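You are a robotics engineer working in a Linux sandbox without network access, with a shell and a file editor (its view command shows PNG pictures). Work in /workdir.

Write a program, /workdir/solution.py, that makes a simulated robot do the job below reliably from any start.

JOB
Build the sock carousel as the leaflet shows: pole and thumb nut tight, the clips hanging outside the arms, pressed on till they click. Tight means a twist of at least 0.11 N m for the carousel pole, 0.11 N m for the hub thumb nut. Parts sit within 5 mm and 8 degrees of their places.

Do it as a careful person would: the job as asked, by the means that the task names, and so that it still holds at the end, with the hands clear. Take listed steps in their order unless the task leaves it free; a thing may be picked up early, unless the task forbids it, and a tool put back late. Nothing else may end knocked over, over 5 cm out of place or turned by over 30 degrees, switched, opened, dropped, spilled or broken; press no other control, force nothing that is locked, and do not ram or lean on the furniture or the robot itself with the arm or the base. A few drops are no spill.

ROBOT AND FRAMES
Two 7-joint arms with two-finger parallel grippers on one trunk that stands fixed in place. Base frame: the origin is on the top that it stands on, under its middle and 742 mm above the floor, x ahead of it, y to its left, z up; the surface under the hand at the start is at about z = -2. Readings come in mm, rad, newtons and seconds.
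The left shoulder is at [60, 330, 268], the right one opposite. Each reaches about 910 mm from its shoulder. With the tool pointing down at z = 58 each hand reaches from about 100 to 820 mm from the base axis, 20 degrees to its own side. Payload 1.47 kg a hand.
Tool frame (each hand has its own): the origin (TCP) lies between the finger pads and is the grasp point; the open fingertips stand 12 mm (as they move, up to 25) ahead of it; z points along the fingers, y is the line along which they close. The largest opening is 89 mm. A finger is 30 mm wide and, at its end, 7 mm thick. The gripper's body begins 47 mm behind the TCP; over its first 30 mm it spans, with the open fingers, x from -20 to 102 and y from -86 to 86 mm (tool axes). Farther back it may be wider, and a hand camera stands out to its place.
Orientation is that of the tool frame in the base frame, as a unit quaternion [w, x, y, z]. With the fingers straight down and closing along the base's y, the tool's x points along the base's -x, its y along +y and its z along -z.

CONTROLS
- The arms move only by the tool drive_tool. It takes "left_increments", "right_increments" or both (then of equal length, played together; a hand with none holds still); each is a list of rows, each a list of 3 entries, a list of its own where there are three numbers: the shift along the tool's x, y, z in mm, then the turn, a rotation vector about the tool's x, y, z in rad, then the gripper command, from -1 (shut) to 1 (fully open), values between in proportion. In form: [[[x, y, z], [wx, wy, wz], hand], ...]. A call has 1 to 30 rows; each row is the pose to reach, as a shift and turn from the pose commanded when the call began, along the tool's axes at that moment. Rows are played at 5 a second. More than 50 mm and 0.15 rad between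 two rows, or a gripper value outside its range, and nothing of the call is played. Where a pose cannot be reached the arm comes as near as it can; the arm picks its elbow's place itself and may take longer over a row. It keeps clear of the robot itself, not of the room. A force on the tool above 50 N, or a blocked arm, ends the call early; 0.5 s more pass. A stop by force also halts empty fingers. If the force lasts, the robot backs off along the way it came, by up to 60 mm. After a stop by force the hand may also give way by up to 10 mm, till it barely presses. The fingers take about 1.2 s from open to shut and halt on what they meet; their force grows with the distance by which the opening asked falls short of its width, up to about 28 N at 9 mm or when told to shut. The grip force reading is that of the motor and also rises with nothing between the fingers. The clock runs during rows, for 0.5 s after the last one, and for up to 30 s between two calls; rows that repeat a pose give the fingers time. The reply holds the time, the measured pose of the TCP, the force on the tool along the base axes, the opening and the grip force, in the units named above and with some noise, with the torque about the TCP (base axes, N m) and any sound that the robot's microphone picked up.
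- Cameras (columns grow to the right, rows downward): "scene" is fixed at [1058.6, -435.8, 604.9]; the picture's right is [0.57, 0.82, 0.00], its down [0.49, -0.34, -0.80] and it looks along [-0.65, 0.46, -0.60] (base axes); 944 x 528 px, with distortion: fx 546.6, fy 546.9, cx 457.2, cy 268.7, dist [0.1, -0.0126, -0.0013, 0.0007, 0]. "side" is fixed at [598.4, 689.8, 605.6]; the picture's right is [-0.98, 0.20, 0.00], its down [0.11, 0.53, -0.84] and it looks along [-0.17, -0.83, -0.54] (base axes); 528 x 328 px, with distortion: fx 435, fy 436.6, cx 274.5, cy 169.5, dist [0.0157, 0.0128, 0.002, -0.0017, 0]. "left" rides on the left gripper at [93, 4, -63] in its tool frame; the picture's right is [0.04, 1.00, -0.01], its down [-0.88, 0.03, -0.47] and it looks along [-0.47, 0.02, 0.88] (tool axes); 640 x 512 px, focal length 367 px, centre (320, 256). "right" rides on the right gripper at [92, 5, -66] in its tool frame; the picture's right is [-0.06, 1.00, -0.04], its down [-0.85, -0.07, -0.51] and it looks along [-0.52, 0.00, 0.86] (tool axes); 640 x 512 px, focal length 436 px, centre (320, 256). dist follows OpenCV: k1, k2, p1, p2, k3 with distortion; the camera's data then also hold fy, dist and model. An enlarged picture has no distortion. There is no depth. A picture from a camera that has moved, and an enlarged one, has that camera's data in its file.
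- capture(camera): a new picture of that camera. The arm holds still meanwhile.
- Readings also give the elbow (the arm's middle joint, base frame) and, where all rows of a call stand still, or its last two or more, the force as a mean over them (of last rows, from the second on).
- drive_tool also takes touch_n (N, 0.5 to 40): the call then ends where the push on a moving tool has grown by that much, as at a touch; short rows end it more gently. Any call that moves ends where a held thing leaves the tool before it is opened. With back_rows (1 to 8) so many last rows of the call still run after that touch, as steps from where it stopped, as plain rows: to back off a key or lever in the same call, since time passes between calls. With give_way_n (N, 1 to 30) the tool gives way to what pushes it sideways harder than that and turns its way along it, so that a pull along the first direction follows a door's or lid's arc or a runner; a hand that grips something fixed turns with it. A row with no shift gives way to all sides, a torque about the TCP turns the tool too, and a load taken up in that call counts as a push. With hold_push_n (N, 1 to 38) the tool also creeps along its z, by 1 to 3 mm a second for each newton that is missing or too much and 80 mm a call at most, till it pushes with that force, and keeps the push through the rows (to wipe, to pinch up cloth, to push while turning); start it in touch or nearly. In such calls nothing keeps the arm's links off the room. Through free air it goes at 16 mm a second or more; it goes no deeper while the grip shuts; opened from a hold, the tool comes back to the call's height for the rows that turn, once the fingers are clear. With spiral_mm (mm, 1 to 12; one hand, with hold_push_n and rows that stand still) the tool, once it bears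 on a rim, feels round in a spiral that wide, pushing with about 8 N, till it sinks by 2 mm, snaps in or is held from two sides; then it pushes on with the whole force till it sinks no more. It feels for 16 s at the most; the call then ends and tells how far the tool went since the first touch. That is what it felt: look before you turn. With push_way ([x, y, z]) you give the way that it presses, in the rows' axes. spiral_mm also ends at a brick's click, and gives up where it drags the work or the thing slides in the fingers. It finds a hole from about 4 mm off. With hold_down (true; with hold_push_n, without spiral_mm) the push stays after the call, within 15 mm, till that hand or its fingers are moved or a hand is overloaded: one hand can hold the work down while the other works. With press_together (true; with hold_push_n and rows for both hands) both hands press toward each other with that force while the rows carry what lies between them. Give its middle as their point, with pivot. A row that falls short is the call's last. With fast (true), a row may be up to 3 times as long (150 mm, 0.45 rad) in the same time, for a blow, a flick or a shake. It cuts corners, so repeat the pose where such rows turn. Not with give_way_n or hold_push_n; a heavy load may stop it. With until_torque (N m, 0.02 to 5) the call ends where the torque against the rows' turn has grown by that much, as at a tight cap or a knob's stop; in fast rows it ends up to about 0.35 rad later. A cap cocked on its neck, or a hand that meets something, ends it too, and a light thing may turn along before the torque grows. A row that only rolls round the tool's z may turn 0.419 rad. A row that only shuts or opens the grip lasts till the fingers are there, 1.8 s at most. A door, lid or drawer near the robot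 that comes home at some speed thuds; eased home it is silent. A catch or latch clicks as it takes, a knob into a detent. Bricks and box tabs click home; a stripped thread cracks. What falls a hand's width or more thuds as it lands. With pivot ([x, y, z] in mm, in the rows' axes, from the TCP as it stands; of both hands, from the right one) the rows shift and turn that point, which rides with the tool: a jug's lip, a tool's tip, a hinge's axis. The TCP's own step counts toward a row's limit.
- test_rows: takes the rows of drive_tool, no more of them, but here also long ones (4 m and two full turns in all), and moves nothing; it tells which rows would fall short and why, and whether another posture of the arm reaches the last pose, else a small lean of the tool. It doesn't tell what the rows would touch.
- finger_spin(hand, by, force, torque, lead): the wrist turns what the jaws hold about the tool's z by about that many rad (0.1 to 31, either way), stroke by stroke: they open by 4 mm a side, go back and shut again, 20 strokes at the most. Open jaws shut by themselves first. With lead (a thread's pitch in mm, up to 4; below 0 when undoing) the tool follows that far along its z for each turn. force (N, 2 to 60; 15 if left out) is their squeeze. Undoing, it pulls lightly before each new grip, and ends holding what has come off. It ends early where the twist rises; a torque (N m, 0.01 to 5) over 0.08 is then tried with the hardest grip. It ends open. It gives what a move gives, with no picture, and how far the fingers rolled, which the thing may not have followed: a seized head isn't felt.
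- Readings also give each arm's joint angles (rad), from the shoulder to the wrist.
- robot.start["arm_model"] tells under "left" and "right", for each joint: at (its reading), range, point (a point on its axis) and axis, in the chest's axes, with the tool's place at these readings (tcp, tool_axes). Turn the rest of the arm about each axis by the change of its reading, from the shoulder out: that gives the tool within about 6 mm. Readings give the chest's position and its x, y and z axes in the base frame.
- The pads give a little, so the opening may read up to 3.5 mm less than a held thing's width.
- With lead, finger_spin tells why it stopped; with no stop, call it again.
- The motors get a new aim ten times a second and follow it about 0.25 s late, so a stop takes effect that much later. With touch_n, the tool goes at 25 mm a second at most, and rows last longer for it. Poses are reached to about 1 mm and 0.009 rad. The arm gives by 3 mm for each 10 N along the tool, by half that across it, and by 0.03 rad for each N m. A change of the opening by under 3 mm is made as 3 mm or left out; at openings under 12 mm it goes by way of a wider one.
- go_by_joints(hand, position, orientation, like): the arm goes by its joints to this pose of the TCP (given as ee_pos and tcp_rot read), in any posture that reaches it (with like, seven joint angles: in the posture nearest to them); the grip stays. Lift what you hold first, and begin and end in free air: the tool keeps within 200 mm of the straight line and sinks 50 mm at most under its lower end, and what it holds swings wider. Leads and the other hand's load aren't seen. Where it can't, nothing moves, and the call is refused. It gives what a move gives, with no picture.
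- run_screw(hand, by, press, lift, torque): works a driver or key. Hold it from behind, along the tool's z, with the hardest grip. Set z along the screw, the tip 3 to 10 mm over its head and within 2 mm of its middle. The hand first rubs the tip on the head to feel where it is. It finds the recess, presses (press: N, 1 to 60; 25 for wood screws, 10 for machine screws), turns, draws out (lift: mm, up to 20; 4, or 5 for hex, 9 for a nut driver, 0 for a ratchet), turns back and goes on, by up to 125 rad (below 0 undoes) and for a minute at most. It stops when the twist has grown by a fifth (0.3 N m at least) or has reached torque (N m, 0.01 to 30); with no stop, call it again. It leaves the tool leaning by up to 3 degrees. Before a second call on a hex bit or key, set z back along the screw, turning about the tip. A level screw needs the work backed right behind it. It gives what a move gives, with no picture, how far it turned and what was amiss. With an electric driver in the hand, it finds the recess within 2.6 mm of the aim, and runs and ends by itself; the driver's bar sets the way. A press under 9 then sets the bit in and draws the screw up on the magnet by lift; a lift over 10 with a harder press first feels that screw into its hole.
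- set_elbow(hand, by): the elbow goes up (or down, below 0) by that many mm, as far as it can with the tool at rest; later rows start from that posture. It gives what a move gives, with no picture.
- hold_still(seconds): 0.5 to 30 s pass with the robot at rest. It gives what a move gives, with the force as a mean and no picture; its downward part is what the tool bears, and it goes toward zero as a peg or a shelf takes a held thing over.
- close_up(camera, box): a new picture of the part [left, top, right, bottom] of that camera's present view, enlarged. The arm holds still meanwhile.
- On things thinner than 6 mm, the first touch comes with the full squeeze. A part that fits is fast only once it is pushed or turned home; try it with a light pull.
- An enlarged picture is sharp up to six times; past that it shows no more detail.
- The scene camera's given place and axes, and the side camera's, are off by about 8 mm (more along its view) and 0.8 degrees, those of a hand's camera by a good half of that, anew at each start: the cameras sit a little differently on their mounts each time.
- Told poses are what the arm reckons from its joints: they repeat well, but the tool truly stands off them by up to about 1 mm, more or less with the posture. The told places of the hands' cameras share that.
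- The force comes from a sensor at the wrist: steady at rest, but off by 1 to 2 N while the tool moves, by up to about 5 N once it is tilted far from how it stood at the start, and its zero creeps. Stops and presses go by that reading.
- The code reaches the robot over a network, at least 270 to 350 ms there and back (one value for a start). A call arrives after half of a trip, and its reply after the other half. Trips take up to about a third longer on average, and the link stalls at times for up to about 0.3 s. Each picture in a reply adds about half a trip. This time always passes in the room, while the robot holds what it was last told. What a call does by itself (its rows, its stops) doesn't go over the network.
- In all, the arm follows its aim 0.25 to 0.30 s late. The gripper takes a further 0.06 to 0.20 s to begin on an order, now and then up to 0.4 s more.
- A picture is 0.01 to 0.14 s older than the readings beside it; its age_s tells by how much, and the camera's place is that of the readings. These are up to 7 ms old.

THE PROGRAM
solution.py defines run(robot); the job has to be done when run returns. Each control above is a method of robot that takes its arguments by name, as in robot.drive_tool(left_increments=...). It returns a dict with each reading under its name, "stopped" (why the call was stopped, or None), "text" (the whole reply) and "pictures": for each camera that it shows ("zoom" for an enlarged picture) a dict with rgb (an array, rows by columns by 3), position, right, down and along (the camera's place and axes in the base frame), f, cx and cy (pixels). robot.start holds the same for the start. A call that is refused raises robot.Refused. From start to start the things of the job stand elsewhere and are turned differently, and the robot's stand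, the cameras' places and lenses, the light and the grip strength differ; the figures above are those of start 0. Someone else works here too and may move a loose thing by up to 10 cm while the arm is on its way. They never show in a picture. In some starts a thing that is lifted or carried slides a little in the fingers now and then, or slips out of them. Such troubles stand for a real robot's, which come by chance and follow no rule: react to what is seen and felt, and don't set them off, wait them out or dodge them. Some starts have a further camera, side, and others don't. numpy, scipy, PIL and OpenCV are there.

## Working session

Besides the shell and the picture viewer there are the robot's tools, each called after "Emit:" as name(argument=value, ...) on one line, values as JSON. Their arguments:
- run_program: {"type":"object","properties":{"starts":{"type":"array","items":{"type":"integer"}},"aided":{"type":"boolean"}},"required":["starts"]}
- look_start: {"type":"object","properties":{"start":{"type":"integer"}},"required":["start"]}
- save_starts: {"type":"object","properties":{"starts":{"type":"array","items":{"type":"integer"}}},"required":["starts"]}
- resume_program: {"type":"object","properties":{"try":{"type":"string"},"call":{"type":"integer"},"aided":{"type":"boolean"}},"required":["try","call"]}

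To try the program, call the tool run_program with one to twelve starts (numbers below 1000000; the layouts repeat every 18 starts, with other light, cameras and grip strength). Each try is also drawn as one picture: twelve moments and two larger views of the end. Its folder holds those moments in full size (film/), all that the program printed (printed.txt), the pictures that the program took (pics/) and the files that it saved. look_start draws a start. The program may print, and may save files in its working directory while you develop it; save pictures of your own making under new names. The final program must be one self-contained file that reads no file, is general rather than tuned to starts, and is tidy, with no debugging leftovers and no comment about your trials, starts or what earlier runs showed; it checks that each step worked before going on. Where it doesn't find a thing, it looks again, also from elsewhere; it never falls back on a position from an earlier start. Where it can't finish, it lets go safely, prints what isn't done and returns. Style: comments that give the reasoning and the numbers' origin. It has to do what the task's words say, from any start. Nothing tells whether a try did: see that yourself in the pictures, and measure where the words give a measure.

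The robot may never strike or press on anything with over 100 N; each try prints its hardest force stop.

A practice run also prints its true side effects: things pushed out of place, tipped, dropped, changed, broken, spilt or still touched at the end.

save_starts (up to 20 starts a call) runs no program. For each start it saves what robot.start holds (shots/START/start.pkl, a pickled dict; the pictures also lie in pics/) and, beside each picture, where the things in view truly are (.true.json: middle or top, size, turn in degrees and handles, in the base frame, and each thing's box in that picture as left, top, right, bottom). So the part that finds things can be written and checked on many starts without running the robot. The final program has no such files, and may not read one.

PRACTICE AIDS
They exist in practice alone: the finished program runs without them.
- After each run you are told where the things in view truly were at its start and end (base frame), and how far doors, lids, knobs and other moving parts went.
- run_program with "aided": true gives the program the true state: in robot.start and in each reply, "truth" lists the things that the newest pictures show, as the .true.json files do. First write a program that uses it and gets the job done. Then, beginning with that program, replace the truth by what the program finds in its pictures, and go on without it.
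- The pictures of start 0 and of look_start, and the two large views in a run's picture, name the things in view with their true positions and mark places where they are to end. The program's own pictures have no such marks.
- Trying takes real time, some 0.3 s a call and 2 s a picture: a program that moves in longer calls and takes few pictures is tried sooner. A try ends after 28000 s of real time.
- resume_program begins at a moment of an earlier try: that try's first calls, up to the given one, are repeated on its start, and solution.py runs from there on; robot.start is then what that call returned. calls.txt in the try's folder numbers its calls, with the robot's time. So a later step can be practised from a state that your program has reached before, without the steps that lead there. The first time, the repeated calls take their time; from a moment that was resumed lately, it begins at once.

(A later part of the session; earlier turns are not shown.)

```bash
cd /workdir && cat src/k_look.py
```

```text
# --------------------------------------------------------------------------
# How the parts go together, and close looks at them.
# --------------------------------------------------------------------------

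# In the leaflet's order. parent: the kind that a part goes on. seats: its places there.
# entry: how high over its seat it first meets the parent. inside: the height under which it is
# surely in and not on the rim. feel: the push (N) that finding the way in may take; only the arms'
# pegs are a tight fit. capture: how far apart tries may lie without missing the way in.
Joint = namedtuple("Joint", "parent seats entry inside feel capture")
JOINTS = {"pole": Joint("base", [shift(z=25.8)], 14.1, 7.5, 3.0, 1.7),
          "hub": Joint("pole", [shift(z=169.5)], 53.5, 3.0, 3.0, 1.1),
          "arm": Joint("hub", [turn(EZ, k * np.pi / 3) @ shift(18, 0, 20) for k in range(6)], 16.0, 12.5, 9.0, 0.9),
          "cover": Joint("pole", [shift(z=199.5)], 23.5, 3.0, 3.0, 0.9),
          "nut": Joint("pole", [shift(z=210.7)], 12.3, 10.7, 3.0, 1.1),
          "clip": Joint("arm", [shift(88, 0, 10)], 7.0, 4.0, 4.0, 0.9)}


def levelled(T):
    return frame(T[:3, 3], EZ, T[:3, 0])


def free_seats(scene, kind):
    """The places that are still open to a part of this kind: (parent, seat), and their upright poses."""
    joint, seats = JOINTS[kind.name], []
    for parent, seat in itertools.product(scene.having(joint.parent, "fitted"), joint.seats):
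        seat = pose(seat[:3, :3], seat[:3, 3] * scene.scale)
        if not any(part.parent is parent and norm((part.seat - seat)[:3, 3]) < 1 for part in scene.built()):
            seats += [(parent, twin) for twin in kind.twins(seat)]
    return seats, [levelled(parent.T @ seat) for parent, seat in seats]


def misfit(kind, seat, T):
    """How high a part at T stands over the seat, how far its middle is aside, and by what angle it is askew."""
    off = inv(seat) @ T
    return (off[2, 3], norm((apply(off, kind.shape.middle) - kind.shape.middle)[:2]),
            np.arccos(min(off[2, 2], 1)) if kind.round else apart(seat, T)[1])


def on_seat(kind, seat, T):
    height, aside, angle = misfit(kind, seat, T)
    return -6 < height < JOINTS[kind.name].entry + 3 and aside < 10 and angle < 15 * DEG


def adopt(scene, kind, T):
    """If T is on a free seat, adds a part there. Tells whether it was."""
    for (parent, seat), goal in zip(*free_seats(scene, kind)):
        if on_seat(kind, goal, T):
            # The hub and the cover need no more than their weight to go home.
            part = Part(kind, T, "fast" if kind.name in ("hub", "cover") else "set")
            part.parent, part.seat = parent, seat
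            scene.parts.append(part)
            note('adopted', kind.name, misfit(kind, goal, T))
            return True
    return False


def close_views(hand, point, radius, without, nearest=230):
    """Three enlarged pictures of a point, from as near as the arm gets."""
    views = []
    for distance in (nearest, 340, 480):
        if len(views) < 3:
            views += hand.look_round(point, distance, 3 - len(views), 55, radius, without)
    if len(views) < 2:
        raise Trouble("the camera can't get a view")
    return views


def inspect(hand, part):
    """Measures a part that lies loose or is in the other hand. A loose one that isn't there is struck off."""
    scene, kind = hand.scene, part.kind
    others, radius = scene.solids([part]), kind.shape.size / 2 + 14
    views = close_views(hand, part.middle, radius, [part])
    guesses = [part.T] + [shift(*3 * way) @ part.T for way in (*np.eye(3), *-np.eye(3))]
    if part.state == "loose":
        guesses += [T for _, T in recognise(kind, views, scene.table, part.middle, radius, 3, 0.4, others)
                    if vacant(scene, kind, T, [part])]
    _, T = right_way_up(kind, views, best_fit(views, kind.shape, guesses, 3, 0.4, others)[1], 0.4, others)
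    # Each of the arm's postures has a small error of its own, so the cameras may give a little.
    T = fit(views, kind.shape, T, 1.2, 0.3, (3, 3, 3, 0.1, 0.1, 0.1), others, dict.fromkeys(views, 0.3))
    sure = support(views, kind.shape, T, 0.4, others)
    note('inspect', kind.name, len(views), sure, 'moved', *apart(T, part.T), apply(T, kind.shape.middle), 'up', T[2, 2], LOOK(views, kind, T))
    if sure > kind.proof:
        part.T = T
        return
    if part.state == "loose":
        scene.strike_off(part)
    raise Trouble(f"the {kind.name} is not where it was")


def search(hand, name, thorough):
    """Looks for a missing part: round where it was last seen, along the board, on the carousel, and all round."""
    scene, views, known = hand.scene, [], len(hand.scene.having(name))
    hand.other.rest()
    if scene.last_seen is not None:
        point = np.append(scene.last_seen[:2], scene.table + 20)
        views += hand.look_round(point, 380, 5, 65)
        if not thorough:
            find_parts(scene, views, point, 200, scene.table, 0.1)
    if scene.lacks(name):
        views += tour(hand)
        if not thorough:
            find_parts(scene, views, scene.board[:3, 3], 500, scene.table, 0.1)
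    for hub in scene.having("hub", "fitted") if scene.lacks(name) else ():
        find_parts(scene, hand.look_round(hub.middle, 300, 4, 55), hub.middle, 150, hub.middle[2] + 10, 0.1)
    if scene.lacks(name):
        views += tour(hand, [(-430, 30), (-380, 300), (-130, 430), (130, 430), (400, 300), (500, 30), (250, -120), (-50, -120)],
                      430, 78)
        find_parts(scene, views, scene.board[:3, 3], 700, scene.table)
    scene.sought = name
    if len(scene.having(name)) == known and not scene.having(name, "loose"):
        raise Trouble(f"a missing {name} is nowhere to be seen")


def turns_with_hub(part):
    return part.kind.name in ("hub", "arm", "clip")


def carousel_terms(scene, views, place, hiding=()):
    """The fitted parts in each of the views, for align; place(part, x) is a part's pose."""
    return [(view, part.kind.shape, lambda x, part=part: place(part, x), [*scene.solids([part]), *hiding])
            for part in scene.parts if part.state == "fitted" for view in views]


def agreement(scene, views, hiding=()):
    """The share of the fitted parts' edges that the views bear out."""
    counts = [edge_counts(views, part.kind.shape, part.T, 0.6, [*scene.solids([part]), *hiding])
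              for part in scene.parts if part.state == "fitted"]
    return sum(met for met, _ in counts) / max(sum(total for _, total in counts if total > 8), 8)


def refit_carousel(scene, views, sigma, first, slack=None, hiding=()):
    """Fits the carousel as a whole: it may have shifted, and the hub with all that it carries may have turned and rocked."""
    pivot = shift(*(scene.having("hub", "fitted") + scene.built())[0].middle)

    def place(part, x):
        return pivot @ pose(rot(x[3:] * turns_with_hub(part)), x[:3]) @ inv(pivot) @ part.T

    x = align(carousel_terms(scene, views, place, hiding), sigma, narrowing(first, 0.35), slack)
    for part in scene.built():
        part.T = place(part, x)
    note('  refit', x[:3], x[3:] / DEG, [agreement(scene, [view], hiding) for view in views])


def find_turn(scene, views, hiding=()):
    """Finds how far the hub has spun, to 2 degrees, from its sockets and from where arms stand out."""
    for hub in scene.having("hub", "fitted"):
        riders, angles = [part for part in scene.built() if turns_with_hub(part)], np.arange(0, 360, 2) * DEG
        spins = [shift(*hub.middle) @ turn(EZ, angle) @ shift(*-hub.middle) for angle in angles]
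        others, arms = [*scene.solids(riders), *hiding], scene.having("arm", "fast", "fitted")

        def evidence(part, count, within, cover):
            # Chance alone bears out up to 0.4 of the edges.
            return [np.dot(edge_counts(views, part.kind.shape, S @ part.T, within, others + cover), (1, -0.4)) for S in spins[:count]]

        score = np.tile(evidence(hub, 30, 0.8, []), 6) * (len(arms) < 4) - 6 * np.sqrt(np.abs(wrap(angles)))
        first = evidence(arms[0], 180, 1.3, hub.solids()) if arms else None
        for arm in arms:
            score += np.roll(first, round((azimuth(arms[0].seat[:, 3]) - azimuth(arm.seat[:, 3])) / angles[1]))
        note('  turn', wrap(angles[score.argmax()]) / DEG, score.max() - np.sort(score[np.abs(wrap(angles - angles[score.argmax()])) > 0.1])[-1])
        for part in riders:
            part.T = spins[score.argmax()] @ part.T


def find_carousel(hand, views):
    """Fits the carousel to the hand's views. Tells whether they agree with it."""
    scene = hand.scene
    # A pole that has just come is all that shows up there.
    if scene.having("pole", "set", "fast"):
        return True
    before = [(part, part.T) for part in scene.built()]
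    for first in (3, 7):
        if first > 3 or not scene.having("nut", "fitted"):
            find_turn(scene, views)
        refit_carousel(scene, views, (5, 5, 1, 0.03, 0.03, 0.2), first)
        if agreement(scene, views) > (0.4 if first > 3 else 0.5):
            return True
    for part, T in before:
        part.T = T
    return False


def swing_arms(scene, views):
    """An arm has some play in its socket, which makes millimetres at its pin."""
    for arm in scene.having("arm", "fitted"):
        clips = [part for part in scene.built() if part.parent is arm]
        guesses = [arm.parent.T @ arm.seat @ turn(EZ, angle * DEG) for angle in range(-8, 9, 2)]
        sure, T = best_fit(views, arm.kind.shape, guesses, 1.8, 0.5, scene.solids([arm]), (0.3, 1, 1, FIXED, 0.02, 0.02), True)
        note('  swing', sure, azimuth((inv(guesses[4]) @ T)[:, 0]) / DEG, apply(inv(arm.T) @ T, 85 * EX) - 85 * EX)
        if sure > 0.35:
            arm.T = T
        for clip in clips:
            if clip.state == "fitted":
                clip.T = arm.T @ clip.seat


def measure_carousel(hand):
    """Measures where the carousel stands now, and checks the part that came last."""
    scene, (base,), built = hand.scene, hand.scene.having("base"), hand.scene.built()
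    # Only the clips need the arms' far ends in the picture.
    wide = bool(scene.having("nut", "fast", "fitted") + scene.having("clip", "fitted"))
    for attempt in range(2):
        top = np.append(base.T[:2, 3], max(s.high[2] for part in built for s in part.solids()) - 30)
        views = close_views(hand, top, 135 if wide else 70, built, 270 if wide else 230)
        if find_carousel(hand, views):
            break
        if attempt:
            raise Trouble("the carousel is not as it was")
        # It has been shifted by more than a fit bridges, so look for its base from higher up.
        move = shift(*(find_base(scene, hand.look_round(base.T[:3, 3], 480, 4, 55, without=built)) - base.T)[:3, 3])
        for part in built:
            part.T = move @ part.T
    if wide:
        swing_arms(scene, views)
    for part in built:
        if part.state != "fitted":
            check_seat(scene, views, part)
    # A part that has gone missing may have stayed on a seat.
    for kind in (scene.kinds[name] for name in JOINTS if scene.lacks(name)):
        for seat in free_seats(scene, kind)[1][::len(kind.twins(np.eye(4)))]:
            sure, T = fit_on_seat(kind, views, seat, scene.solids())
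            if sure > kind.proof + 0.1 and scene.lacks(kind.name):
                adopt(scene, kind, T)
    # Keep the fixed cameras true to the top of the carousel as it grows.
    for watcher in scene.watchers if not wide and all(part.state == "fitted" for part in built) else ():
        view = watcher.snap(top, 80, hand)
        refit_carousel(scene, [view], [FIXED] * 6, 4, {view: 1.5})
        note('  watcher', view.eye - watcher.whole.eye, agreement(scene, [view]), LOOK([view], built[-1].kind, built[-1].T))
        if agreement(scene, [view]) > 0.45:
            watcher.whole.T = view.T


def fit_on_seat(kind, views, seat, others, likely=()):
    """The support and the pose of a part that is somewhere on its way down to the seat."""
    entry = JOINTS[kind.name].entry
    guesses = [*likely] + [shift(z=z) @ seat for z in np.linspace(0, entry, int(entry / 4) + 2)]
    if kind.name == "hub":
        guesses += [seat @ turn(EZ, angle * DEG) for angle in (15, 30, 45)]
    if kind.name == "arm":
        guesses += [seat @ turn(EZ, angle * DEG) for angle in (-4, 4)]
    if kind.name == "pole":
        # Until it is screwed on, it leans by a few degrees.
        guesses += [shift(z=4) @ seat @ turn(heading(angle * DEG), lean * DEG) for angle in range(0, 360, 45) for lean in (1.5, 4)]
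    return best_fit(views, kind.shape, guesses, 3, 0.5, others, (3, 3, 3, 0.05, 0.05, 0.1), True)


def check_seat(scene, views, part):
    """Sees whether a part is down in its place, still stands high on it, or isn't there."""
    kind, seat = part.kind, part.parent.T @ part.seat
    sure, T = fit_on_seat(kind, views, seat, scene.solids([part]), [part.T])
    height, aside, angle = misfit(kind, seat, T)
    note('  seat', kind.name, part.state, sure, 'H', height, 'aside', aside, 'angle', angle / DEG, LOOK(views, kind, T))
    if sure < 0.8 * kind.proof or not on_seat(kind, seat, T):
        scene.strike_off(part)
        raise Trouble(f"the {kind.name} is not on its seat")
    part.T = T
    if part.state == "fast":
        # Within the 5 mm and 8 degrees that the job allows. The shiny pole's height is the least sure.
        if height > (4.5 if kind.name == "pole" else 2.5) or aside > 5 or angle > 7 * DEG:
            part.state = "loose" if kind.name in ("hub", "cover") else "set"
            raise Trouble(f"the {kind.name} is not right down")
        part.state, part.T = "fitted", frame(seat[:3, 3], EZ, T[:3, 0]) if kind.round else seat
        if kind.round:
            refit_carousel(scene, views, (5, 5, 1, 0.03, 0.03, 0.2), 2)


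def look_at_load(hand):
    shape = hand.load.kind.shape
    return hand.snap(apply(hand.T @ hand.hold, shape.middle), shape.size / 2 + 18)


def check_hold(hand, views, slack=None):
    """Sees how the part sits in the fingers. The pads fix it across the jaws, but it may have slid or
    swung between them. The first of the views is the hand's own. With slack, the cameras are held
    to the carousel, so that the part is measured against that."""
    kind, others, before = hand.load.kind, hand.scene.solids(), hand.T @ hand.hold
    pads, end = apply(hand.T, (tip_reach(hand.gap) - 6) * EZ), before[:3, 3]
    sight = unit(end - views[0].eye)
    pads = frame(pads, np.cross(np.cross(hand.T[:3, 1], sight), hand.T[:3, 1]), np.cross(hand.T[:3, 1], sight))
    # A shift along the line of sight or a swing toward the camera shows only from another side.
    second = any(norm(np.cross(sight, unit(end - view.eye))) > 0.35 and len(kind.shape.visible(view, before, others)[0]) > 14
                 for view in views[1:])
    small = (0.6, 0.6, 0.6, 0.01, 0.02, 0.01) if second else (0.6, 0.6, 0.04, 0.005, 0.001, 0.005)

    def fitted(guess, first, sigma, anchors=()):
        def place(x):
            return nudged(pads, x) @ inv(pads) @ guess

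        terms = [(view, kind.shape, place, others) for view in views]
        T = place(align([*terms, *anchors], sigma, narrowing(first, 0.3), slack if anchors else None))
        met, total = edge_counts(views, kind.shape, T, 0.35, others)
        # Of poses that fit alike, the one that has moved least is the likeliest.
        return met / total - 0.004 * norm(apply(T - before, kind.shape.core)).mean(), total - met, T

    sure, missed, T = fitted(before, 1.8, small)
    slid = max((fitted(pads @ shift(x, 0, z) @ turn(EY, angle * DEG) @ inv(pads) @ before, 3.5, (4, 0.6, 4, 0.01, 0.16, 0.01))
                for x, z in ((0, 0), (5, 0), (-5, 0), (0, 5), (0, -5)) for angle in (0, -10, 10)), key=lambda found: found[0])
    has_slid = slid[0] > max(sure + (0.07 if second else 0.25), 0.4) and slid[1] < missed - 2
    note('  hold', kind.name, len(views), int(second), sure, int(missed), (inv(hand.T) @ T - hand.hold)[:3, 3], apart(T, before)[1] / DEG, 'SLID' if has_slid else 'slid', slid[0], int(slid[1]), (inv(hand.T) @ slid[2] - hand.hold)[:3, 3], apart(slid[2], before)[1] / DEG)
    if has_slid:
        sure, _, T = slid
    if slack:
        hiding = placed(kind.solids, T)
        sure, _, T = fitted(T, 1.0, small, carousel_terms(hand.scene, views, lambda part, x: part.T, hiding))
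    note('  held', sure, (inv(hand.T) @ T - hand.hold)[:3, 3], apart(T, before)[1] / DEG, LOOK(views, kind, T))
    # Against a background of its own colour the part can't be made out; then it is taken to sit as it did.
    if sure > 0.3:
        hand.hold = inv(hand.T) @ T


def line_up(hand):
    """Measures the held part and the carousel in the same pictures, so that the cameras' and the arm's errors cancel."""
    scene, hiding = hand.scene, hand.load_solids()
    own, point = look_at_load(hand), (hand.T @ hand.hold)[:3, 3] - 10 * EZ
    slack = {own: 0.3, **{watcher.snap(point, 75, hand): 1.0 for watcher in scene.watchers}}
    if not scene.having("nut", "fitted"):
        find_turn(scene, list(slack), hiding)
    refit_carousel(scene, list(slack), (FIXED, FIXED, FIXED, 0.003, 0.003, 0.03), 2.5, slack, hiding)
    slack = {view: give for view, give in slack.items() if view is own or agreement(scene, [view], hiding) > 0.35}
    check_hold(hand, list(slack), slack)
```

```bash
cd /workdir && cat src/f_parts.py src/g_scene.py src/i_grasp.py
```

```text
# --------------------------------------------------------------------------
# The parts. Sizes are measured from close pictures of a full-size kit; each
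# kit has one scale for all of them, which is measured anew at the start.
# --------------------------------------------------------------------------

def ramp(x, low, high):
    return np.clip((x - low) / (high - low), 0, 1)


# How well colours suit a material, from 0 to 1. Red over blue is about 1.4 for the board; the
# orange plastic has 2.7 or more, and 1.5 or more of red over green. The added counts damp the grain.

def wooden(rgb):
    warmth = (rgb[..., 0] + 6) / (rgb[..., 2] + 6)
    return ramp(warmth, 1.18, 1.32) * ramp(warmth, 3.0, 2.4)


def orange(rgb):
    r, g, b = np.moveaxis(rgb + 6, -1, 0)
    return ramp(r / g * np.sqrt(r / b), 1.62, 2.1)


def teal(rgb):
    return ramp((rgb[..., 1] + 6) / (rgb[..., 0] + 6), 1.15, 1.4)


def grey(rgb):
    r, g, b = np.moveaxis(rgb + 12, -1, 0)
    return ramp(np.minimum(np.minimum(r, g), b) / np.maximum(np.maximum(r, g), b), 0.68, 0.84)


def pale(rgb):
    return grey(rgb) * ramp(rgb[..., 2], 20, 220)


def dark(rgb):
    return grey(rgb) * ramp(rgb[..., 1], 160, 60)


Grasp = namedtuple("Grasp", "T width cost")

# A way to lie: the size of the face that shows from above, how high over the
# table that face may be, and the poses that the part may have, seen from it.
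Lie = namedtuple("Lie", "size heights poses")


def lie(size, heights, middle, depth, ups, along=EX, turns=(0, 180), slopes=(0,)):
    """The part's point middle is depth under the face, one of its axes ups is up, and along is the face's length."""
    return Lie(size, heights, [shift(z=-depth) @ turn(EZ, angle * DEG) @ turn(EY, slope * DEG) @ inv(frame(middle, up, along))
                               for up in ups for angle in turns for slope in slopes])


class Kind:
    """A kind of part, in its own frame: z is up when it is fitted, and the origin is where it seats.
    round_ says that its turn about z does not matter. Each of the pinches is a box between two
    faces that the pads may close on, along the box's y. proof is the least share of its edges
    that pictures must bear out."""

    def __init__(self, name, count, scale, solids, colour, pinches, lies, round_=False, pitch=2.0, proof=0.5):
        self.name, self.count, self.round, self.proof = name, count, round_, proof
        self.shape = Shape([s.scaled(scale) for s in solids], pitch, colour)
        self.solids = self.shape.bulk
        self.balls = np.vstack([Solid(s.T, np.maximum(s.half, 4), s.round).balls(10) for s in self.solids])
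        self.lies = [Lie(np.multiply(size, scale), np.multiply(heights, scale),
                         [pose(T[:3, :3], T[:3, 3] * scale) for T in poses]) for size, heights, poses in lies]
        # The turns that leave it looking much the same.
        levels = [[T for T in poses if np.abs(T[2, :3]).max() > 0.999] for _, _, poses in self.lies]
        self.flips = [np.eye(4)] + [inv(poses[0]) @ T for poses in levels for T in poses[1:]]
        rows = sorted((row for pinch, cost in pinches for row in self.grasps_on(pinch.scaled(scale), cost)),
                      key=lambda row: row[2])
        self.grasps = [Grasp(*row) for row in rows]

    def twins(self, T):
        """The poses that are as good as T."""
        return [T @ turn(EZ, angle) for angle in np.arange(0, 360 if self.round else 1, 22.5) * DEG]

    def grasps_on(self, pinch, cost):
        """Rows of (tool pose, width, cost). Good grasps have much of the pads on the part,
        come from above, and lie near the line along which the part is pushed home."""
        width, half = 2 * pinch.half[1], pinch.half
        tip = tip_reach(width)
        face = np.array(list(itertools.product(np.linspace(-1, 1, 21), [0], np.linspace(-1, 1, 21)))) * half
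        gripper = np.vstack([s.balls(12) for s in finger_solids(width + 2) + palm_solids(shift(z=-500))])
        sites = [np.linspace(-1, 1, int(h / 9) + 1) * (h - 12) if h > 20 else [0] for h in half[::2]]
        rows = []
        # At the end of the arm's reach the lean has to be just right.
        angles = np.array([*range(0, 181, 15), 22, 26, 36] if self.round else [*range(0, 360, 15), 22, -22]) * DEG
        for x, z, angle, depth, aside in itertools.product(
                *sites, angles, (-2, -0.5, 1, 2.5, 4, 6, 10, 16), [0] if half[::2].max() > 20 else (0, -9, 9, -12, 12)):
            tool = shift(x, 0, z) @ turn(EY, angle + np.pi) @ shift(aside, 0, depth - tip)
            p = apply(inv(tool), face)
            touching = face[(np.abs(p[:, 0]) < 14) & (p[:, 2] < tip - 1) & (p[:, 2] > tip - 34)]
            bite = min(np.ptp(touching[:, ::2], axis=0) / np.minimum(2 * half[::2], 14)) if len(touching) else 0
            # A round part must be held past its middle, or it would be squeezed out.
            if bite > 0.29 and (not self.round or np.ptp(touching[:, 0]) > 1.7 * half[0]):
                tool, touching = pinch.T @ tool, apply(pinch.T, touching)
                lever, spread = norm(touching.mean(0)[:2]), norm(touching - touching.mean(0)).mean()
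                area = len(touching) / len(face) * 4 * half[0] * half[2]
                slant = np.arccos(np.clip(-tool[2, 2], -1, 1))
                rows += [(tool @ turn(EZ, flip), width, cost + lever / 60 + 1 / spread + 2 / np.sqrt(area) + 0.4 * slant
                          + 0.2 / min(bite, 1) + 0.02 * abs(aside) + 0.005 * depth) for flip in (0, np.pi)]
        free = room(carried(gripper, [row[0] for row in rows]), self.solids, 2) > 0
        return [row for row, ok in zip(rows, free) if ok]


def hub_solids():
    sockets = [box((13.85, 22.15), 8.3, (5, 20), hole=True).placed(turn(EZ, k * np.pi / 3)) for k in range(6)]
    return [rod(56, (0, 20)), rod(8.4, (0, 20), hole=True), *sockets]


def base_solids():
    return [rod(136, (0, 10.75), 2.3), rod(28, (15.7, 15.8)), rod(24, (24.8, 25.8)), rod(8, (25, 38.9)),
            rod(6, (39.4, 39.9))]


def make_kinds(scale):
    return {kind.name: kind for kind in (
        Kind("base", 1, scale, base_solids(), grey, [], [lie([136], [11, 21], 5 * EZ, 5, [EZ], turns=[0])],
             round_=True, pitch=3.0, proof=0.4),
        Kind("hub", 1, scale, hub_solids(), orange, [(box(4, 56, (0, 20)), 0)],
             [lie([56], [20, 30], 10 * EZ, 10, [EZ, -EZ], turns=(0, 20, 40)),
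              lie([56, 20], [33, 43], 10 * EZ, 5, [EY])], round_=True),
        Kind("cover", 1, scale, [rod(56, (0, 3.45), 0.8), rod(22, (2.5, 11.2), 0.5), rod(8.4, (0, 11.2), hole=True)],
             orange, [(box(4, 22, (3.5, 11.2)), 0), (box(4, 56, (0, 3.45)), 0)],
             [lie([56], [4, 13, 21], 2 * EZ, 1, [EZ, -EZ], turns=[0])], round_=True),
        Kind("nut", 1, scale, [rod(30, (4.3, 15), 0.8), rod(20, (0, 5.3), 0.3), rod(9, (0, 15), hole=True)],
             dark, [(box(4, 30, (4.3, 15)), 0), (box(4, 20, (0, 4.3)), 0.5)],
             [lie([30], [11, 17, 23], 10 * EZ, 3, [EZ, -EZ], turns=(0, 90), slopes=(-22, 0, 22)),
              lie([30, 12], [20, 30], 9 * EZ, 5, [EY])], round_=True),
        Kind("pole", 1, scale, [rod(18, (0, 169.7), 0.5), rod(7.8, (168, 222.7), 0.9)], grey, [(box(10, 18, (50, 140)), 0)],
             [lie([168, 18], [9, 19, 28], 84 * EZ, 0, [EX], EZ, slopes=(-5, 0, 5))], round_=True, proof=0.4),
        Kind("arm", 6, scale, [box((-4, 95), 12, (0, 10), 1.1), box(8, 8, (-15, 1), 0.3),
                               box((85.5, 90.5), 5, (9, 17), 0.3)], pale,
             [(box((4, 94), 12, (0, 10)), 0), (box((10, 82), 10, 12).placed(shift(z=5) @ turn(EX, np.pi / 2)), 0),
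              (box(8, 8, (-15, 0)).placed(turn(EZ, np.pi / 2)), 2), (box(8, 8, (-15, 0)), 2)],
             [lie([99, 12], [11, 20, 29, 38, 47], (45.5, 0, 5), 4, [EZ, EY, -EY, -EZ], slopes=(-12, 0, 12))]),
        Kind("clip", 6, scale, [box((-7, 23), 14, (8.3, 13), 0.8), box(14, 14, (0, 9.3), 0.5),
                                box((9.4, 13.1), 12.2, (-15, 9.3), 0.4), box((18.4, 22.2), 12.2, (-15, 9.3), 0.4),
                                box((9.4, 22.2), 12.2, (-32, -14), 0.4), box((11, 21), 11, (-44, -31), 1.5)], teal,
             [(box(14, 30, (0, 13)).placed(shift(8) @ turn(EZ, np.pi / 2)), 0), (box((-7, 15), 14, (0, 13)), 0.7),
              (box(12.2, 12.8, (-32, -10)).placed(shift(15.8) @ turn(EZ, np.pi / 2)), 1.5),
              (box((9.4, 22.2), 12.2, (-32, -10)), 1.5)],
             [lie([30, 14], [57, 65, 73], (8, 0, 13), 0, [EZ]),
              lie([55, 14], [12, 22], (15.8, 0, -15), 6, [EY, -EY, -EX], EZ),
              lie([53, 14], [22, 32], (22, 0, -15), 0, [EX], EZ, slopes=(-22, 22))], proof=0.4))}


class Part:
    """One part. It is loose, then held, set on its seat, made fast, and fitted once pictures
    show it in its place. From "set" on, seat is that place as seen from the part parent."""

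    def __init__(self, kind, T, state="loose"):
        self.kind, self.T, self.state = kind, T, state
        self.parent, self.seat, self.taken_from, self.tries = None, None, T, 0

    @property
    def middle(self):
        return apply(self.T, self.kind.shape.middle)

    def solids(self):
        return placed(self.kind.solids, self.T)


# --------------------------------------------------------------------------
# What stands where.
# --------------------------------------------------------------------------

def board_solids():
    """The work board and what is built on it, with x toward the clips and z = 0 on its top:
    the board, the arms' two rails (one with room for pegs), the clips' rail, and the pole's two rests."""
    rest = [box(8, 40, (0, 8)), box(8, (9.5, 15.5), (0, 18.5)), box(8, (-15.5, -9.5), (0, 18.5))]
    rails = [box(x, (-95, 135), (0, 18)) for x in ((-312, -305), (-297, -290), (-223.5, -213.5))]
    return [box(720, (-110, 150), (-10, 0)), *rails, box((107, 344), (-49, -33), (0, 46)),
            *placed(rest, shift(149, 110)), *placed(rest, shift(257, 110))]


def leaflet_solid():
    """The leaflet's plate, from the middle of its lower edge, leaning toward +y."""
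    return box(423, (0, 303), (-1.5, 0)).placed(turn(EX, 60 * DEG))


class Scene:
    """All that is known of the table. Until it has been seen, all under the leaflet's height is shunned."""

    def __init__(self):
        self.scale, self.kinds, self.parts = 0.97, make_kinds(0.97), []
        self.table, self.board, self.leaflet = 10.0, None, None
        self.last_seen, self.sought = None, None
        self.furniture, self.watchers = [box((170, 2000), 4000, (0, 280))], []
        # The fence shuts off the room behind the robot, which no picture shows, and its post, which leans back.
        self.fence = [box((-2000, -90), 4000, (-200, 300)), box((-2000, -300), 4000, 4000), box((-2000, 0), 160, 4000)]

    def solids(self, without=()):
        """The table, the robot's post, the furniture, and the parts that no hand holds."""
        return [box(4000, 4000, (self.table - 200, self.table)), rod(120, (-50, 1200)), *self.furniture,
                *(s for part in self.parts if part.state != "held" and part not in without for s in part.solids())]

    def built(self):
        return [part for part in self.parts if part.state not in ("loose", "held")]

    def having(self, name, *states):
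        return [part for part in self.parts if part.kind.name == name and (not states or part.state in states)]

    def lacks(self, name):
        return self.kinds[name].count - len(self.having(name))

    def strike_off(self, part):
        self.parts.remove(part)
        self.last_seen, self.sought = part.middle, None


# --------------------------------------------------------------------------
# Choosing grasps.
# --------------------------------------------------------------------------

PLAY = 9.0      # the jaws stand this much wider than a part when they come and go
BACK = 40.0     # and they come and go straight along the fingers for this far
LIFT = 60.0     # a part is first raised by this much, which clears the rails and the spindle
HOVER = 25.0    # and it arrives this far over what it goes on

Station = namedtuple("Station", "cost hand grasp opening tool q target")


def raised(hand, tools, lift):
    """The tool poses raised by lift; at the end of the arm's reach, also drawn in so as to need no more of it."""
    wrists, tools = hand.chain.to_wrist(tools), np.array(tools)
    excess = np.maximum(norm(wrists + lift * EZ) - np.maximum(norm(wrists), 700), 0)
    tools[..., :3, 3] += lift * EZ - excess[..., None] * unit(wrists)
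    return tools


def stations(hand, grasps, poses, solids, lift, play=PLAY):
    """The ways for the hand to hold a part at one of the poses with one of the grasps, the best first.
    The open fingers must come and go freely, and the hand must be able to rise by lift."""
    if not len(grasps) or not len(poses):
        return []
    tools = (np.array(poses)[None] @ np.array([g.T for g in grasps])[:, None]).reshape(-1, 4, 4)
    widths = np.repeat([g.width for g in grasps], len(poses))
    # The wrist reaches 725 mm from the shoulder at the most.
    index = np.flatnonzero(norm(hand.chain.to_wrist(tools)) < 725)
    for barred in hand.barred:
        index = index[np.abs((tools[index] - barred) / (0.3, 0.3, 0.3, 15)).max((1, 2)) > 1]
    free = np.full(len(tools), 6.0)
    # The first test takes only every ninth ball, to weed out most of the grasps cheaply.
    for wider, back, up, stride in ((play, 0, 0, 9), (play, 0, 0, 1), (0, 0, 0, 1), (play, BACK / 3, 0, 1),
                                    (play, BACK, 0, 1), (0, 0, lift / 5, 1), (0, 0, lift / 2, 1), (0, 0, lift, 1)):
        for width in np.unique(widths[index]):
            some = index[widths[index] == width]
            balls = carried(hand.balls(width + wider, True)[::stride], shift(z=up) @ tools[some] @ shift(z=-back))
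            free[some] = np.minimum(free[some], room(balls, solids, 6))
        index = index[free[index] > 1.0]
    ways = [(k, q) for k, some in zip(index, hand.chain.postures(tools[index]) if len(index) else ()) for q in some]
    if not ways:
        return []
    index, Q = (np.array(column) for column in zip(*ways))
    gripper, parked = hand.balls(widths.max() + play), hand.other.whole_body(hand.other.rest_posture())
    good = hand.clearance(Q, solids, gripper, parked, at_work=True) > 12
    for away in (tools[index] @ shift(z=-BACK), raised(hand, tools[index], lift)):
        beside, reached = hand.chain.solve(away, Q)
        good &= reached & (np.abs(beside - Q).max(1) < 0.7)
        good &= hand.clearance(beside, solids, gripper, parked, at_work=True) > 12
    found = []
    for k, q in zip(index[good], Q[good]):
        grasp = grasps[k // len(poses)]
        found.append(Station(grasp.cost + 1.2 / free[k] + hand.chain.strain(q), hand, grasp, grasp.width + play,
                             tools[k], q, k % len(poses)))
    return sorted(found, key=lambda station: station.cost)


def best_of_each(found):
    """Of the stations, only the best one for each grasp."""
    return sorted({id(s.grasp): s for s in found[::-1]}.values(), key=lambda station: station.cost)


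def batches(kind):
    size = 12 if kind.round else 60
    return [kind.grasps[first:first + size] for first in range(0, len(kind.grasps), size)]


def beside_grasp(giver, kind, held, grasps):
    """Those of the grasps with which the other hand can come to a part while the giver holds it and then leaves."""
    grasps = [Grasp(T @ g.T, g.width, g.cost) for g in grasps for T in kind.twins(np.eye(4))[::2]]
    for comes, leaves in ((0, 0), (BACK / 2, 0), (BACK, 0), (0, BACK / 2), (0, BACK)):
        solids = [s for wider in (0, PLAY) for s in giver.solids(held.T @ shift(z=-leaves), held.width + wider)]
        kept = []
        for width in {g.width for g in grasps}:
            some = [g for g in grasps if g.width == width]
            balls = np.vstack([giver.other.balls(width + wider, True) for wider in (0, PLAY)])
            # Each of the two arms may stand a millimetre off its told place.
            free = room(carried(balls, [g.T @ shift(z=-comes) for g in some]), solids, 8)
            kept += [Grasp(g.T, g.width, g.cost + 1 / gap) for g, gap in zip(some, free) if gap > 2.5]
        grasps = kept
    return sorted(grasps, key=lambda g: g.cost)


def meeting(giver, held, grasp):
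    """The two stations at which the other hand can take over with the grasp, over the middle of the table; or None."""
    taker, solids = giver.other, giver.scene.solids()
    # Each gripper is to point from its own side toward the other.
    axes = frame(np.zeros(3), held.T[:3, 2] - grasp.T[:3, 2] + 0.002 * (grasp.T - held.T)[:3, 3], held.T[:3, 0])
    poses = [frame((x, 0, z), taker.chain.shoulder - giver.chain.shoulder, EX) @ turn(EZ, angle * DEG) @ inv(axes)
             for x in (300, 400, 500) for z in (160, 260, 420) for angle in range(0, 360, 30)
             if min(s.distance(np.array([x, 0, z])) for s in solids) > 110]
    gives, takes = stations(giver, [held], poses, solids, 0), stations(taker, [grasp], poses, solids, 0)
    pairs = [(give, take) for give in gives for take in takes if give.target == take.target]
    for give, take in sorted(pairs, key=lambda pair: pair[0].cost + pair[1].cost + pair[0].tool[2, 3] / 400):
        if all(a.hand.clearance(a.q, solids, a.hand.balls(a.opening), b.hand.chain.balls(b.q) + b.hand.berth)[0] > 16
               for a, b in ((give, take), (take, give))):
            return give, take
    return None


def passing(giver, kind, held, finals, builder):
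    """The meeting that comes next on the way to the builder's holding the part by one of the finals; or None.
    If the builder has it now, the other hand must take it so that it can give it back."""
    if giver is not builder:
        grasps = beside_grasp(giver, kind, held, finals)[:4]
    else:
        grasps = beside_grasp(giver, kind, held, kind.grasps[::1 + len(kind.grasps) // 300])
        grasps = [(g.cost + back[0].cost, k, g) for k, g in enumerate(grasps[::1 + len(grasps) // 40])
                  for back in [beside_grasp(giver.other, kind, g, finals)] if back]
        grasps = [g for _, _, g in sorted(grasps)[:6]]
    for grasp in grasps:
        pair = meeting(giver, held, grasp)
        if pair and (giver is not builder or passing(giver.other, kind, grasp, finals, builder)):
            return pair
    return None
```

```bash
cd /workdir && cat src/h_hand.py
```

```text
# --------------------------------------------------------------------------
# Moving a hand.
# --------------------------------------------------------------------------

class Trouble(Exception):
    """A step did not work out; the caller may look again and retry."""


class Hand:
    """One arm with its gripper and camera. load is the part that it holds, at hold in the tool frame."""

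    def __init__(self, robot, name, scene):
        self.robot, self.name, self.scene, self.other = robot, name, scene, None
        start = robot.start
        self.chain = Chain(start["arm_model"][name], pose(np.array(start["chest axes"]).T, start["chest position"]))
        self.read(start)
        self.take_aim()
        first = View(start["pictures"][name])
        self.mount, self.fix, self.white = inv(self.T) @ first.told, np.eye(4), 1.0
        self.f, self.centre, self.size = first.f, first.centre, first.size
        self.grip, self.load, self.hold, self.calibrated = 1.0, None, None, False
        self.tare()
        self.random, self.known_balls, self.barred, self.berth = np.random.default_rng(0), {}, [], WIDE_BERTH

    # ---- readings

    def read(self, reply):
        if self.name + "_ee_pos" in reply:
            w, x, y, z = reply[self.name + "_tcp_rot"]
            self.T = pose(Rotation.from_quat([x, y, z, w]).as_matrix(), reply[self.name + "_ee_pos"])
            self.q, self.gap = np.array(reply[self.name + "_joint angles"]), reply[self.name + "_finger_gap"]
            self.force = np.array(reply[self.name + "_contact_force"])
            self.torque = np.array(reply[self.name + "_torque"])

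    def call(self, control, **arguments):
        reply = getattr(self.robot, control)(**arguments)
        self.read(reply)
        self.other.read(reply)
        self.heard += str(reply.get("heard", ""))
        for hand in (self, self.other):
            # The thinnest part reads 6 mm or more between the pads.
            if hand.load is not None and hand.gap < 2:
                part = hand.release("loose")
                self.scene.strike_off(part)
                raise Trouble(f"the {part.kind.name} slipped out of the fingers")
        return reply

    def tare(self):
        """Forces and sounds count from now on."""
        self.zero, self.heard = self.force, ""

    def release(self, state):
        part, self.load = self.load, None
        part.T, part.state = self.T @ self.hold, state
        return part

    # ---- shape

    def solids(self, T=None, gap=None):
        gripper = finger_solids(self.gap if gap is None else gap) + palm_solids(self.mount @ self.fix)
        return placed(gripper, self.T if T is None else T)

    def load_solids(self):
        return [] if self.load is None else placed(self.load.kind.solids, self.T @ self.hold)

    def balls(self, gap, fine=False):
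        """The gripper as balls in the tool frame: few and large for travelling, or fine for grasping."""
        key = round(gap), fine
        if key not in self.known_balls:
            solids = self.solids(np.eye(4), key[0])
            if fine:
                tips = [box(31, (s * key[0] / 2, s * (key[0] / 2 + 7)), tip_reach(key[0]) - np.array([2, 0]))
                        for s in (-1, 1)]
                balls = [s.balls(12) for s in solids] + [s.balls(1, 5) for s in tips]
            else:
                balls = [Solid(s.T, np.maximum(s.half, 8) + 1).balls(22, 1.7) for s in solids]
            self.known_balls[key] = np.vstack(balls)
        return self.known_balls[key]

    def travel_balls(self):
        balls = self.balls(self.gap)
        return balls if self.load is None else np.vstack([balls, carried(self.load.kind.balls, [self.hold])[0]])

    def whole_body(self, q=None):
        q = self.q if q is None else q
        return np.concatenate([self.chain.balls(q) + self.berth, carried(self.travel_balls(), self.chain.tcp(q))], 1)

    def clearance(self, Q, solids, tool=None, other=None, at_work=False):
        """The least room that each posture leaves to the solids, the fence, the other arm and the arm itself.
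        A gripper that is at_work may be close to the solids."""
        Q = np.atleast_2d(Q)
        arm = self.chain.balls(Q)
        tool = carried(self.travel_balls() if tool is None else tool, self.chain.tcp(Q))
        joints = LINK_BALLS[:, 0]
        moving, outer = arm[:, joints >= 2], np.concatenate([arm[:, joints >= 6], tool], 1)
        other = self.other.whole_body() if other is None else other
        return np.min([room(moving, solids + self.scene.fence, 40),
                       room(tool, ([] if at_work else solids) + self.scene.fence, 40),
                       room_between(outer, arm[:, joints <= 3] + BERTH),
                       room_between(tool, arm[:, (joints == 4) | (joints == 5)]) + 10,
                       room_between(moving, other), room_between(tool, other)], 0)

    # ---- travelling by the joints

    def plan(self, goal, margin=18.0):
        """Postures that lead to the goal in straight joint moves, clear of everything; or None."""
        solids, tool, other = self.scene.solids(), self.travel_balls(), self.other.whole_body()
        ends = np.array([self.q, goal])
        at_ends, end_places = self.clearance(ends, solids, tool, other), self.chain.tcp(ends)[:, :3, 3]

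        def headway(a, b):
            """The share of the move from a to b that is free."""
            # The weights are about how far (mm) a radian of each joint moves the hand.
            count = int(np.abs(b - a) @ (650, 650, 450, 500, 280, 280, 110) / 30) + 3
            Q = np.linspace(a, b, count)
            for first in range(0, count, 12):
                some = Q[first:first + 12]
                # Near a cramped start or goal the room may be as small as it is there.
                away = norm(self.chain.tcp(some)[:, None, :3, 3] - end_places)
                short = self.clearance(some, solids, tool, other) < np.minimum(margin, (at_ends - 2 + 0.06 * away).min(1))
                if short.any():
                    return (first + short.argmax() - 1) / count
            return 1.0

        def straightened(path):
            kept = [0]
            while kept[-1] < len(path) - 1:
                later = range(len(path) - 1, kept[-1] + 1, -1)
                kept.append(next((k for k in later if headway(path[kept[-1]], path[k]) == 1), kept[-1] + 1))
            return [path[k] for k in kept[1:]]

        if headway(*ends) == 1:
            return [goal]
        # Grow a tree from each end until they see each other: first by backing out and rising, then at random.
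        trees = [[[q]] for q in ends]
        for attempt in range(400):
            side = attempt % 2
            branch = trees[side][-1 if attempt < 8 else -self.random.integers(min(len(trees[side]), 6) + 1)]
            q, good = branch[-1], True
            if attempt < 8 or attempt % 6 < 4:
                scatter = self.random.normal(0, attempt >= 8, 6)
                T = shift(*50 * scatter[:3] + 70 * EZ) @ self.chain.tcp(q)[0] @ pose(rot(0.15 * scatter[3:]), -30 * EZ)
                (q,), (good,) = self.chain.solve(T, [q])
            else:
                towards = self.rest_posture() if attempt % 4 < 2 else trees[1 - side][-1][-1]
                q = q + (towards - q) * self.random.uniform(0, 1, 7) + self.random.normal(0, 0.2, 7)
                q = np.clip(q, self.chain.lo + 0.15, self.chain.hi - 0.15)
            share = headway(branch[-1], q) if good and q[3] > 0.62 else 0
            if share < 0.3:
                continue
            q = q if share == 1 else branch[-1] + 0.8 * share * (q - branch[-1])
            trees[side].append(branch + [q])
            for opposite in trees[1 - side][-1:] + sorted(trees[1 - side][:-1], key=lambda b: norm(b[-1] - q))[:1]:
                if headway(q, opposite[-1]) == 1:
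                    path = branch + [q] + opposite[::-1]
                    return straightened(path[::-1] if side else path)
        return None

    def send(self, q):
        T = self.chain.tcp(q)[0]
        x, y, z, w = Rotation.from_matrix(T[:3, :3]).as_quat().tolist()
        reply = self.call("go_by_joints", hand=self.name, position=T[:3, 3].tolist(), orientation=[w, x, y, z], like=q.tolist())
        self.take_aim()
        return reply

    def joint_move(self, q, splits=3):
        """One straight joint move; in halves where the robot would refuse it whole."""
        start, places = self.q, self.chain.tcp(np.linspace(self.q, q, 9))[:, :3, 3]
        # The robot allows 200 mm off the straight line and 50 mm under the lower end.
        wide = norm(places - np.linspace(places[0], places[-1], 9)).max() > 160
        if not splits or not (wide or places[[0, -1], 2].min() - places[:, 2].min() > 35):
            try:
                if not self.send(q)["stopped"]:
                    return np.abs(self.q - q).max() < 0.8
                self.send(start)
                raise Trouble("the arm was stopped on its way")
            except self.robot.Refused:
                if not splits:
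                    return False
        return self.joint_move((self.q + q) / 2, splits - 1) and self.joint_move(q, splits - 1)

    def go(self, q):
        """Travels to the posture; tells whether it got there."""
        for margin in (18.0, 32.0):
            path = self.plan(q, margin)
            if path is None:
                return False
            if all(self.joint_move(step) for step in path):
                return True
        return False

    def effort(self, q):
        return self.chain.strain(q) + np.abs(q - self.q) @ (0.15, 0.15, 0.15, 0.15, 0.15, 0.15, 0.06)

    def reachable(self, poses):
        """(index, posture) for each way to stand at one of the tool poses, well over all that may lie about."""
        ways = [(k, q) for k, some in enumerate(self.chain.postures(poses)) for q in some if poses[k][0, 3] > 80]
        if ways:
            solids = self.scene.solids() + [box(4000, 4000, (-200, self.scene.table + 50))]
            ways = [way for way, free in zip(ways, self.clearance([q for _, q in ways], solids)) if free > 24]
        return ways

    def rest_posture(self):
        """Folded up high and swung to its own side, out of the other arm's way and of the cameras'."""
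        return np.array([-0.45, -0.45, 0.0, 1.85, 0.0, 1.7, np.clip(self.q[6], -2.6, 2.6)])

    def rest(self):
        return np.abs(self.q - self.rest_posture())[:6].max() < 0.3 or self.go(self.rest_posture())

    # ---- straight moves and the grip

    def drive(self, rows, **options):
        return self.call("drive_tool", **{self.name + "_increments": rows}, **options)

    def still(self, count=1):
        return self.drive([[[0, 0, 0], [0, 0, 0], self.grip]] * count)

    def take_aim(self):
        self.aim, self.aims_seen = self.T, 1

    def slide(self, T, step=30.0, bearing=False, **options):
        """Commands the tool straight to T, step mm a row. With bearing it presses on something,
        so that it is bound to stand off the commanded pose."""
        distance, angle = apart(self.aim, T)
        count = int(np.clip(np.ceil(max(distance / step, angle / 0.13)), 1, 30))
        D = inv(self.aim) @ T
        reply = self.drive([[(D[:3, 3] * k / count).tolist(), (rotvec(D[:3, :3]) * k / count).tolist(), self.grip]
                            for k in range(1, count + 1)], **options)
        if reply["stopped"] or (not bearing and apart(T, self.T)[0] > 2.5):
            self.take_aim()
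        elif bearing:
            self.aim = T
        else:
            # Each move ends a few tenths off at random, so the commanded pose is averaged and not chased.
            self.aims_seen = min(self.aims_seen + 1, 5)
            self.aim = between(T, self.T, 1 / self.aims_seen)
        return reply

    def jaws(self, gap):
        self.grip = float(np.clip(2 * gap / FULL_GAP - 1, -1, 1))
        return self.still()

    # ---- the camera

    def view(self, picture):
        # The last two solids are the camera itself.
        return View(picture, self.fix, self.white, self.solids()[:-2] + self.other.solids())

    def snap(self, point=None, radius=None):
        """A picture; with a point and a radius, enlarged to show just that ball."""
        if point is not None:
            p = apply(inv(self.T @ self.mount @ self.fix), point)
            scale = self.f / max(p[2], 30.0)
            area = zoom_box(p[:2] * scale + self.centre, radius * scale * norm(p) / max(p[2], 30.0), self.size)
            if area:
                return self.view(self.robot.close_up(camera=self.name, box=area)["pictures"]["zoom"])
        return self.view(self.robot.capture(camera=self.name)["pictures"][self.name])

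    def viewing_poses(self, point, way, distance, rolls=8):
        """Tool poses that put the camera that far from the point along way. The point comes
        a little above the picture's middle, since the fingers fill its lower part."""
        camera = frame(point + way * distance, -way, EY)
        return [camera @ turn(EZ, roll) @ turn(EX, -0.1) @ inv(self.mount @ self.fix)
                for roll in np.arange(rolls) * 2 * np.pi / rolls]

    def look_round(self, point, distance, count, elevation=65, radius=None, without=(), roll=False):
        """Up to count pictures of the point from well spread directions; with roll, the camera
        is also held another way up for each. Nothing but the parts without may be in the way."""
        ways = [heading(a * DEG, e * DEG) for e in (elevation, elevation - 18) for a in range(0, 360, 30)] + [EZ]
        solids = [s for s in self.scene.solids(without) + self.other.solids() if s.distance(point) > 20]
        ways = [way for way in ways if not hidden(point[None] + 40 * way, point + distance * way, solids, 5)[0]]
        poses = [T for way in ways for T in self.viewing_poses(point, way, distance)]
        options, views = self.reachable(poses) if poses else [], []

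        def worth(option):
            camera = poses[option[0]] @ self.mount
            way = unit(camera[:3, 3] - point)
            spread = min([norm((way - unit(view.eye - point))[:2]) for view in views] + [0.65])
            rolled = min([norm(camera[:3, 0] - view.T[:3, 0]) for view in views] + [1.2])
            return 6 * spread + 3 * roll * rolled - 4 * abs(np.arcsin(way[2]) - elevation * DEG) - self.effort(option[1])

        for _ in range(count + 3):
            if options and len(views) < count:
                _, q = options.pop(int(np.argmax([worth(option) for option in options])))
                if self.go(q):
                    views.append(self.snap(None if radius is None else point, radius))
                    views[-1].blockers += self.load_solids()
        return views


class Watcher:
    """A fixed camera. It sees the work from another side than the hand's own camera, which can't judge distances."""

    def __init__(self, robot, name):
        self.robot, self.name, self.whole = robot, name, View(robot.start["pictures"][name])
        self.white = grey_point([self.whole])

    def snap(self, point, radius, hand):
        """A picture enlarged to show that ball; unlike the whole one it has no distortion."""
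        whole, blockers = self.whole, []
        for each in (hand, hand.other):
            blockers += each.solids() + [rod(2 * ball[3], (-20, 20)).placed(frame(ball[:3], whole.eye - ball[:3], EZ))
                                         for ball in each.chain.balls(each.q)[0]]
        area = zoom_box(whole.project(point), min(radius * whole.px_per_mm(point), 0.44 * whole.size.min()), whole.size)
        view = View(self.robot.close_up(camera=self.name, box=area)["pictures"]["zoom"], None, self.white, blockers)
        view.T = whole.T
        return view


def zoom_box(pixel, radius, size):
    """The part of a picture round a pixel for close_up, or None where there is little to gain."""
    half = size / size.min() * max(radius, size.min() / 12)
    if half[0] > 0.45 * size[0]:
        return None
    pixel = np.clip(pixel, half, size - half)
    return [int(round(v)) for v in (*(pixel - half), *(pixel + half))]
```

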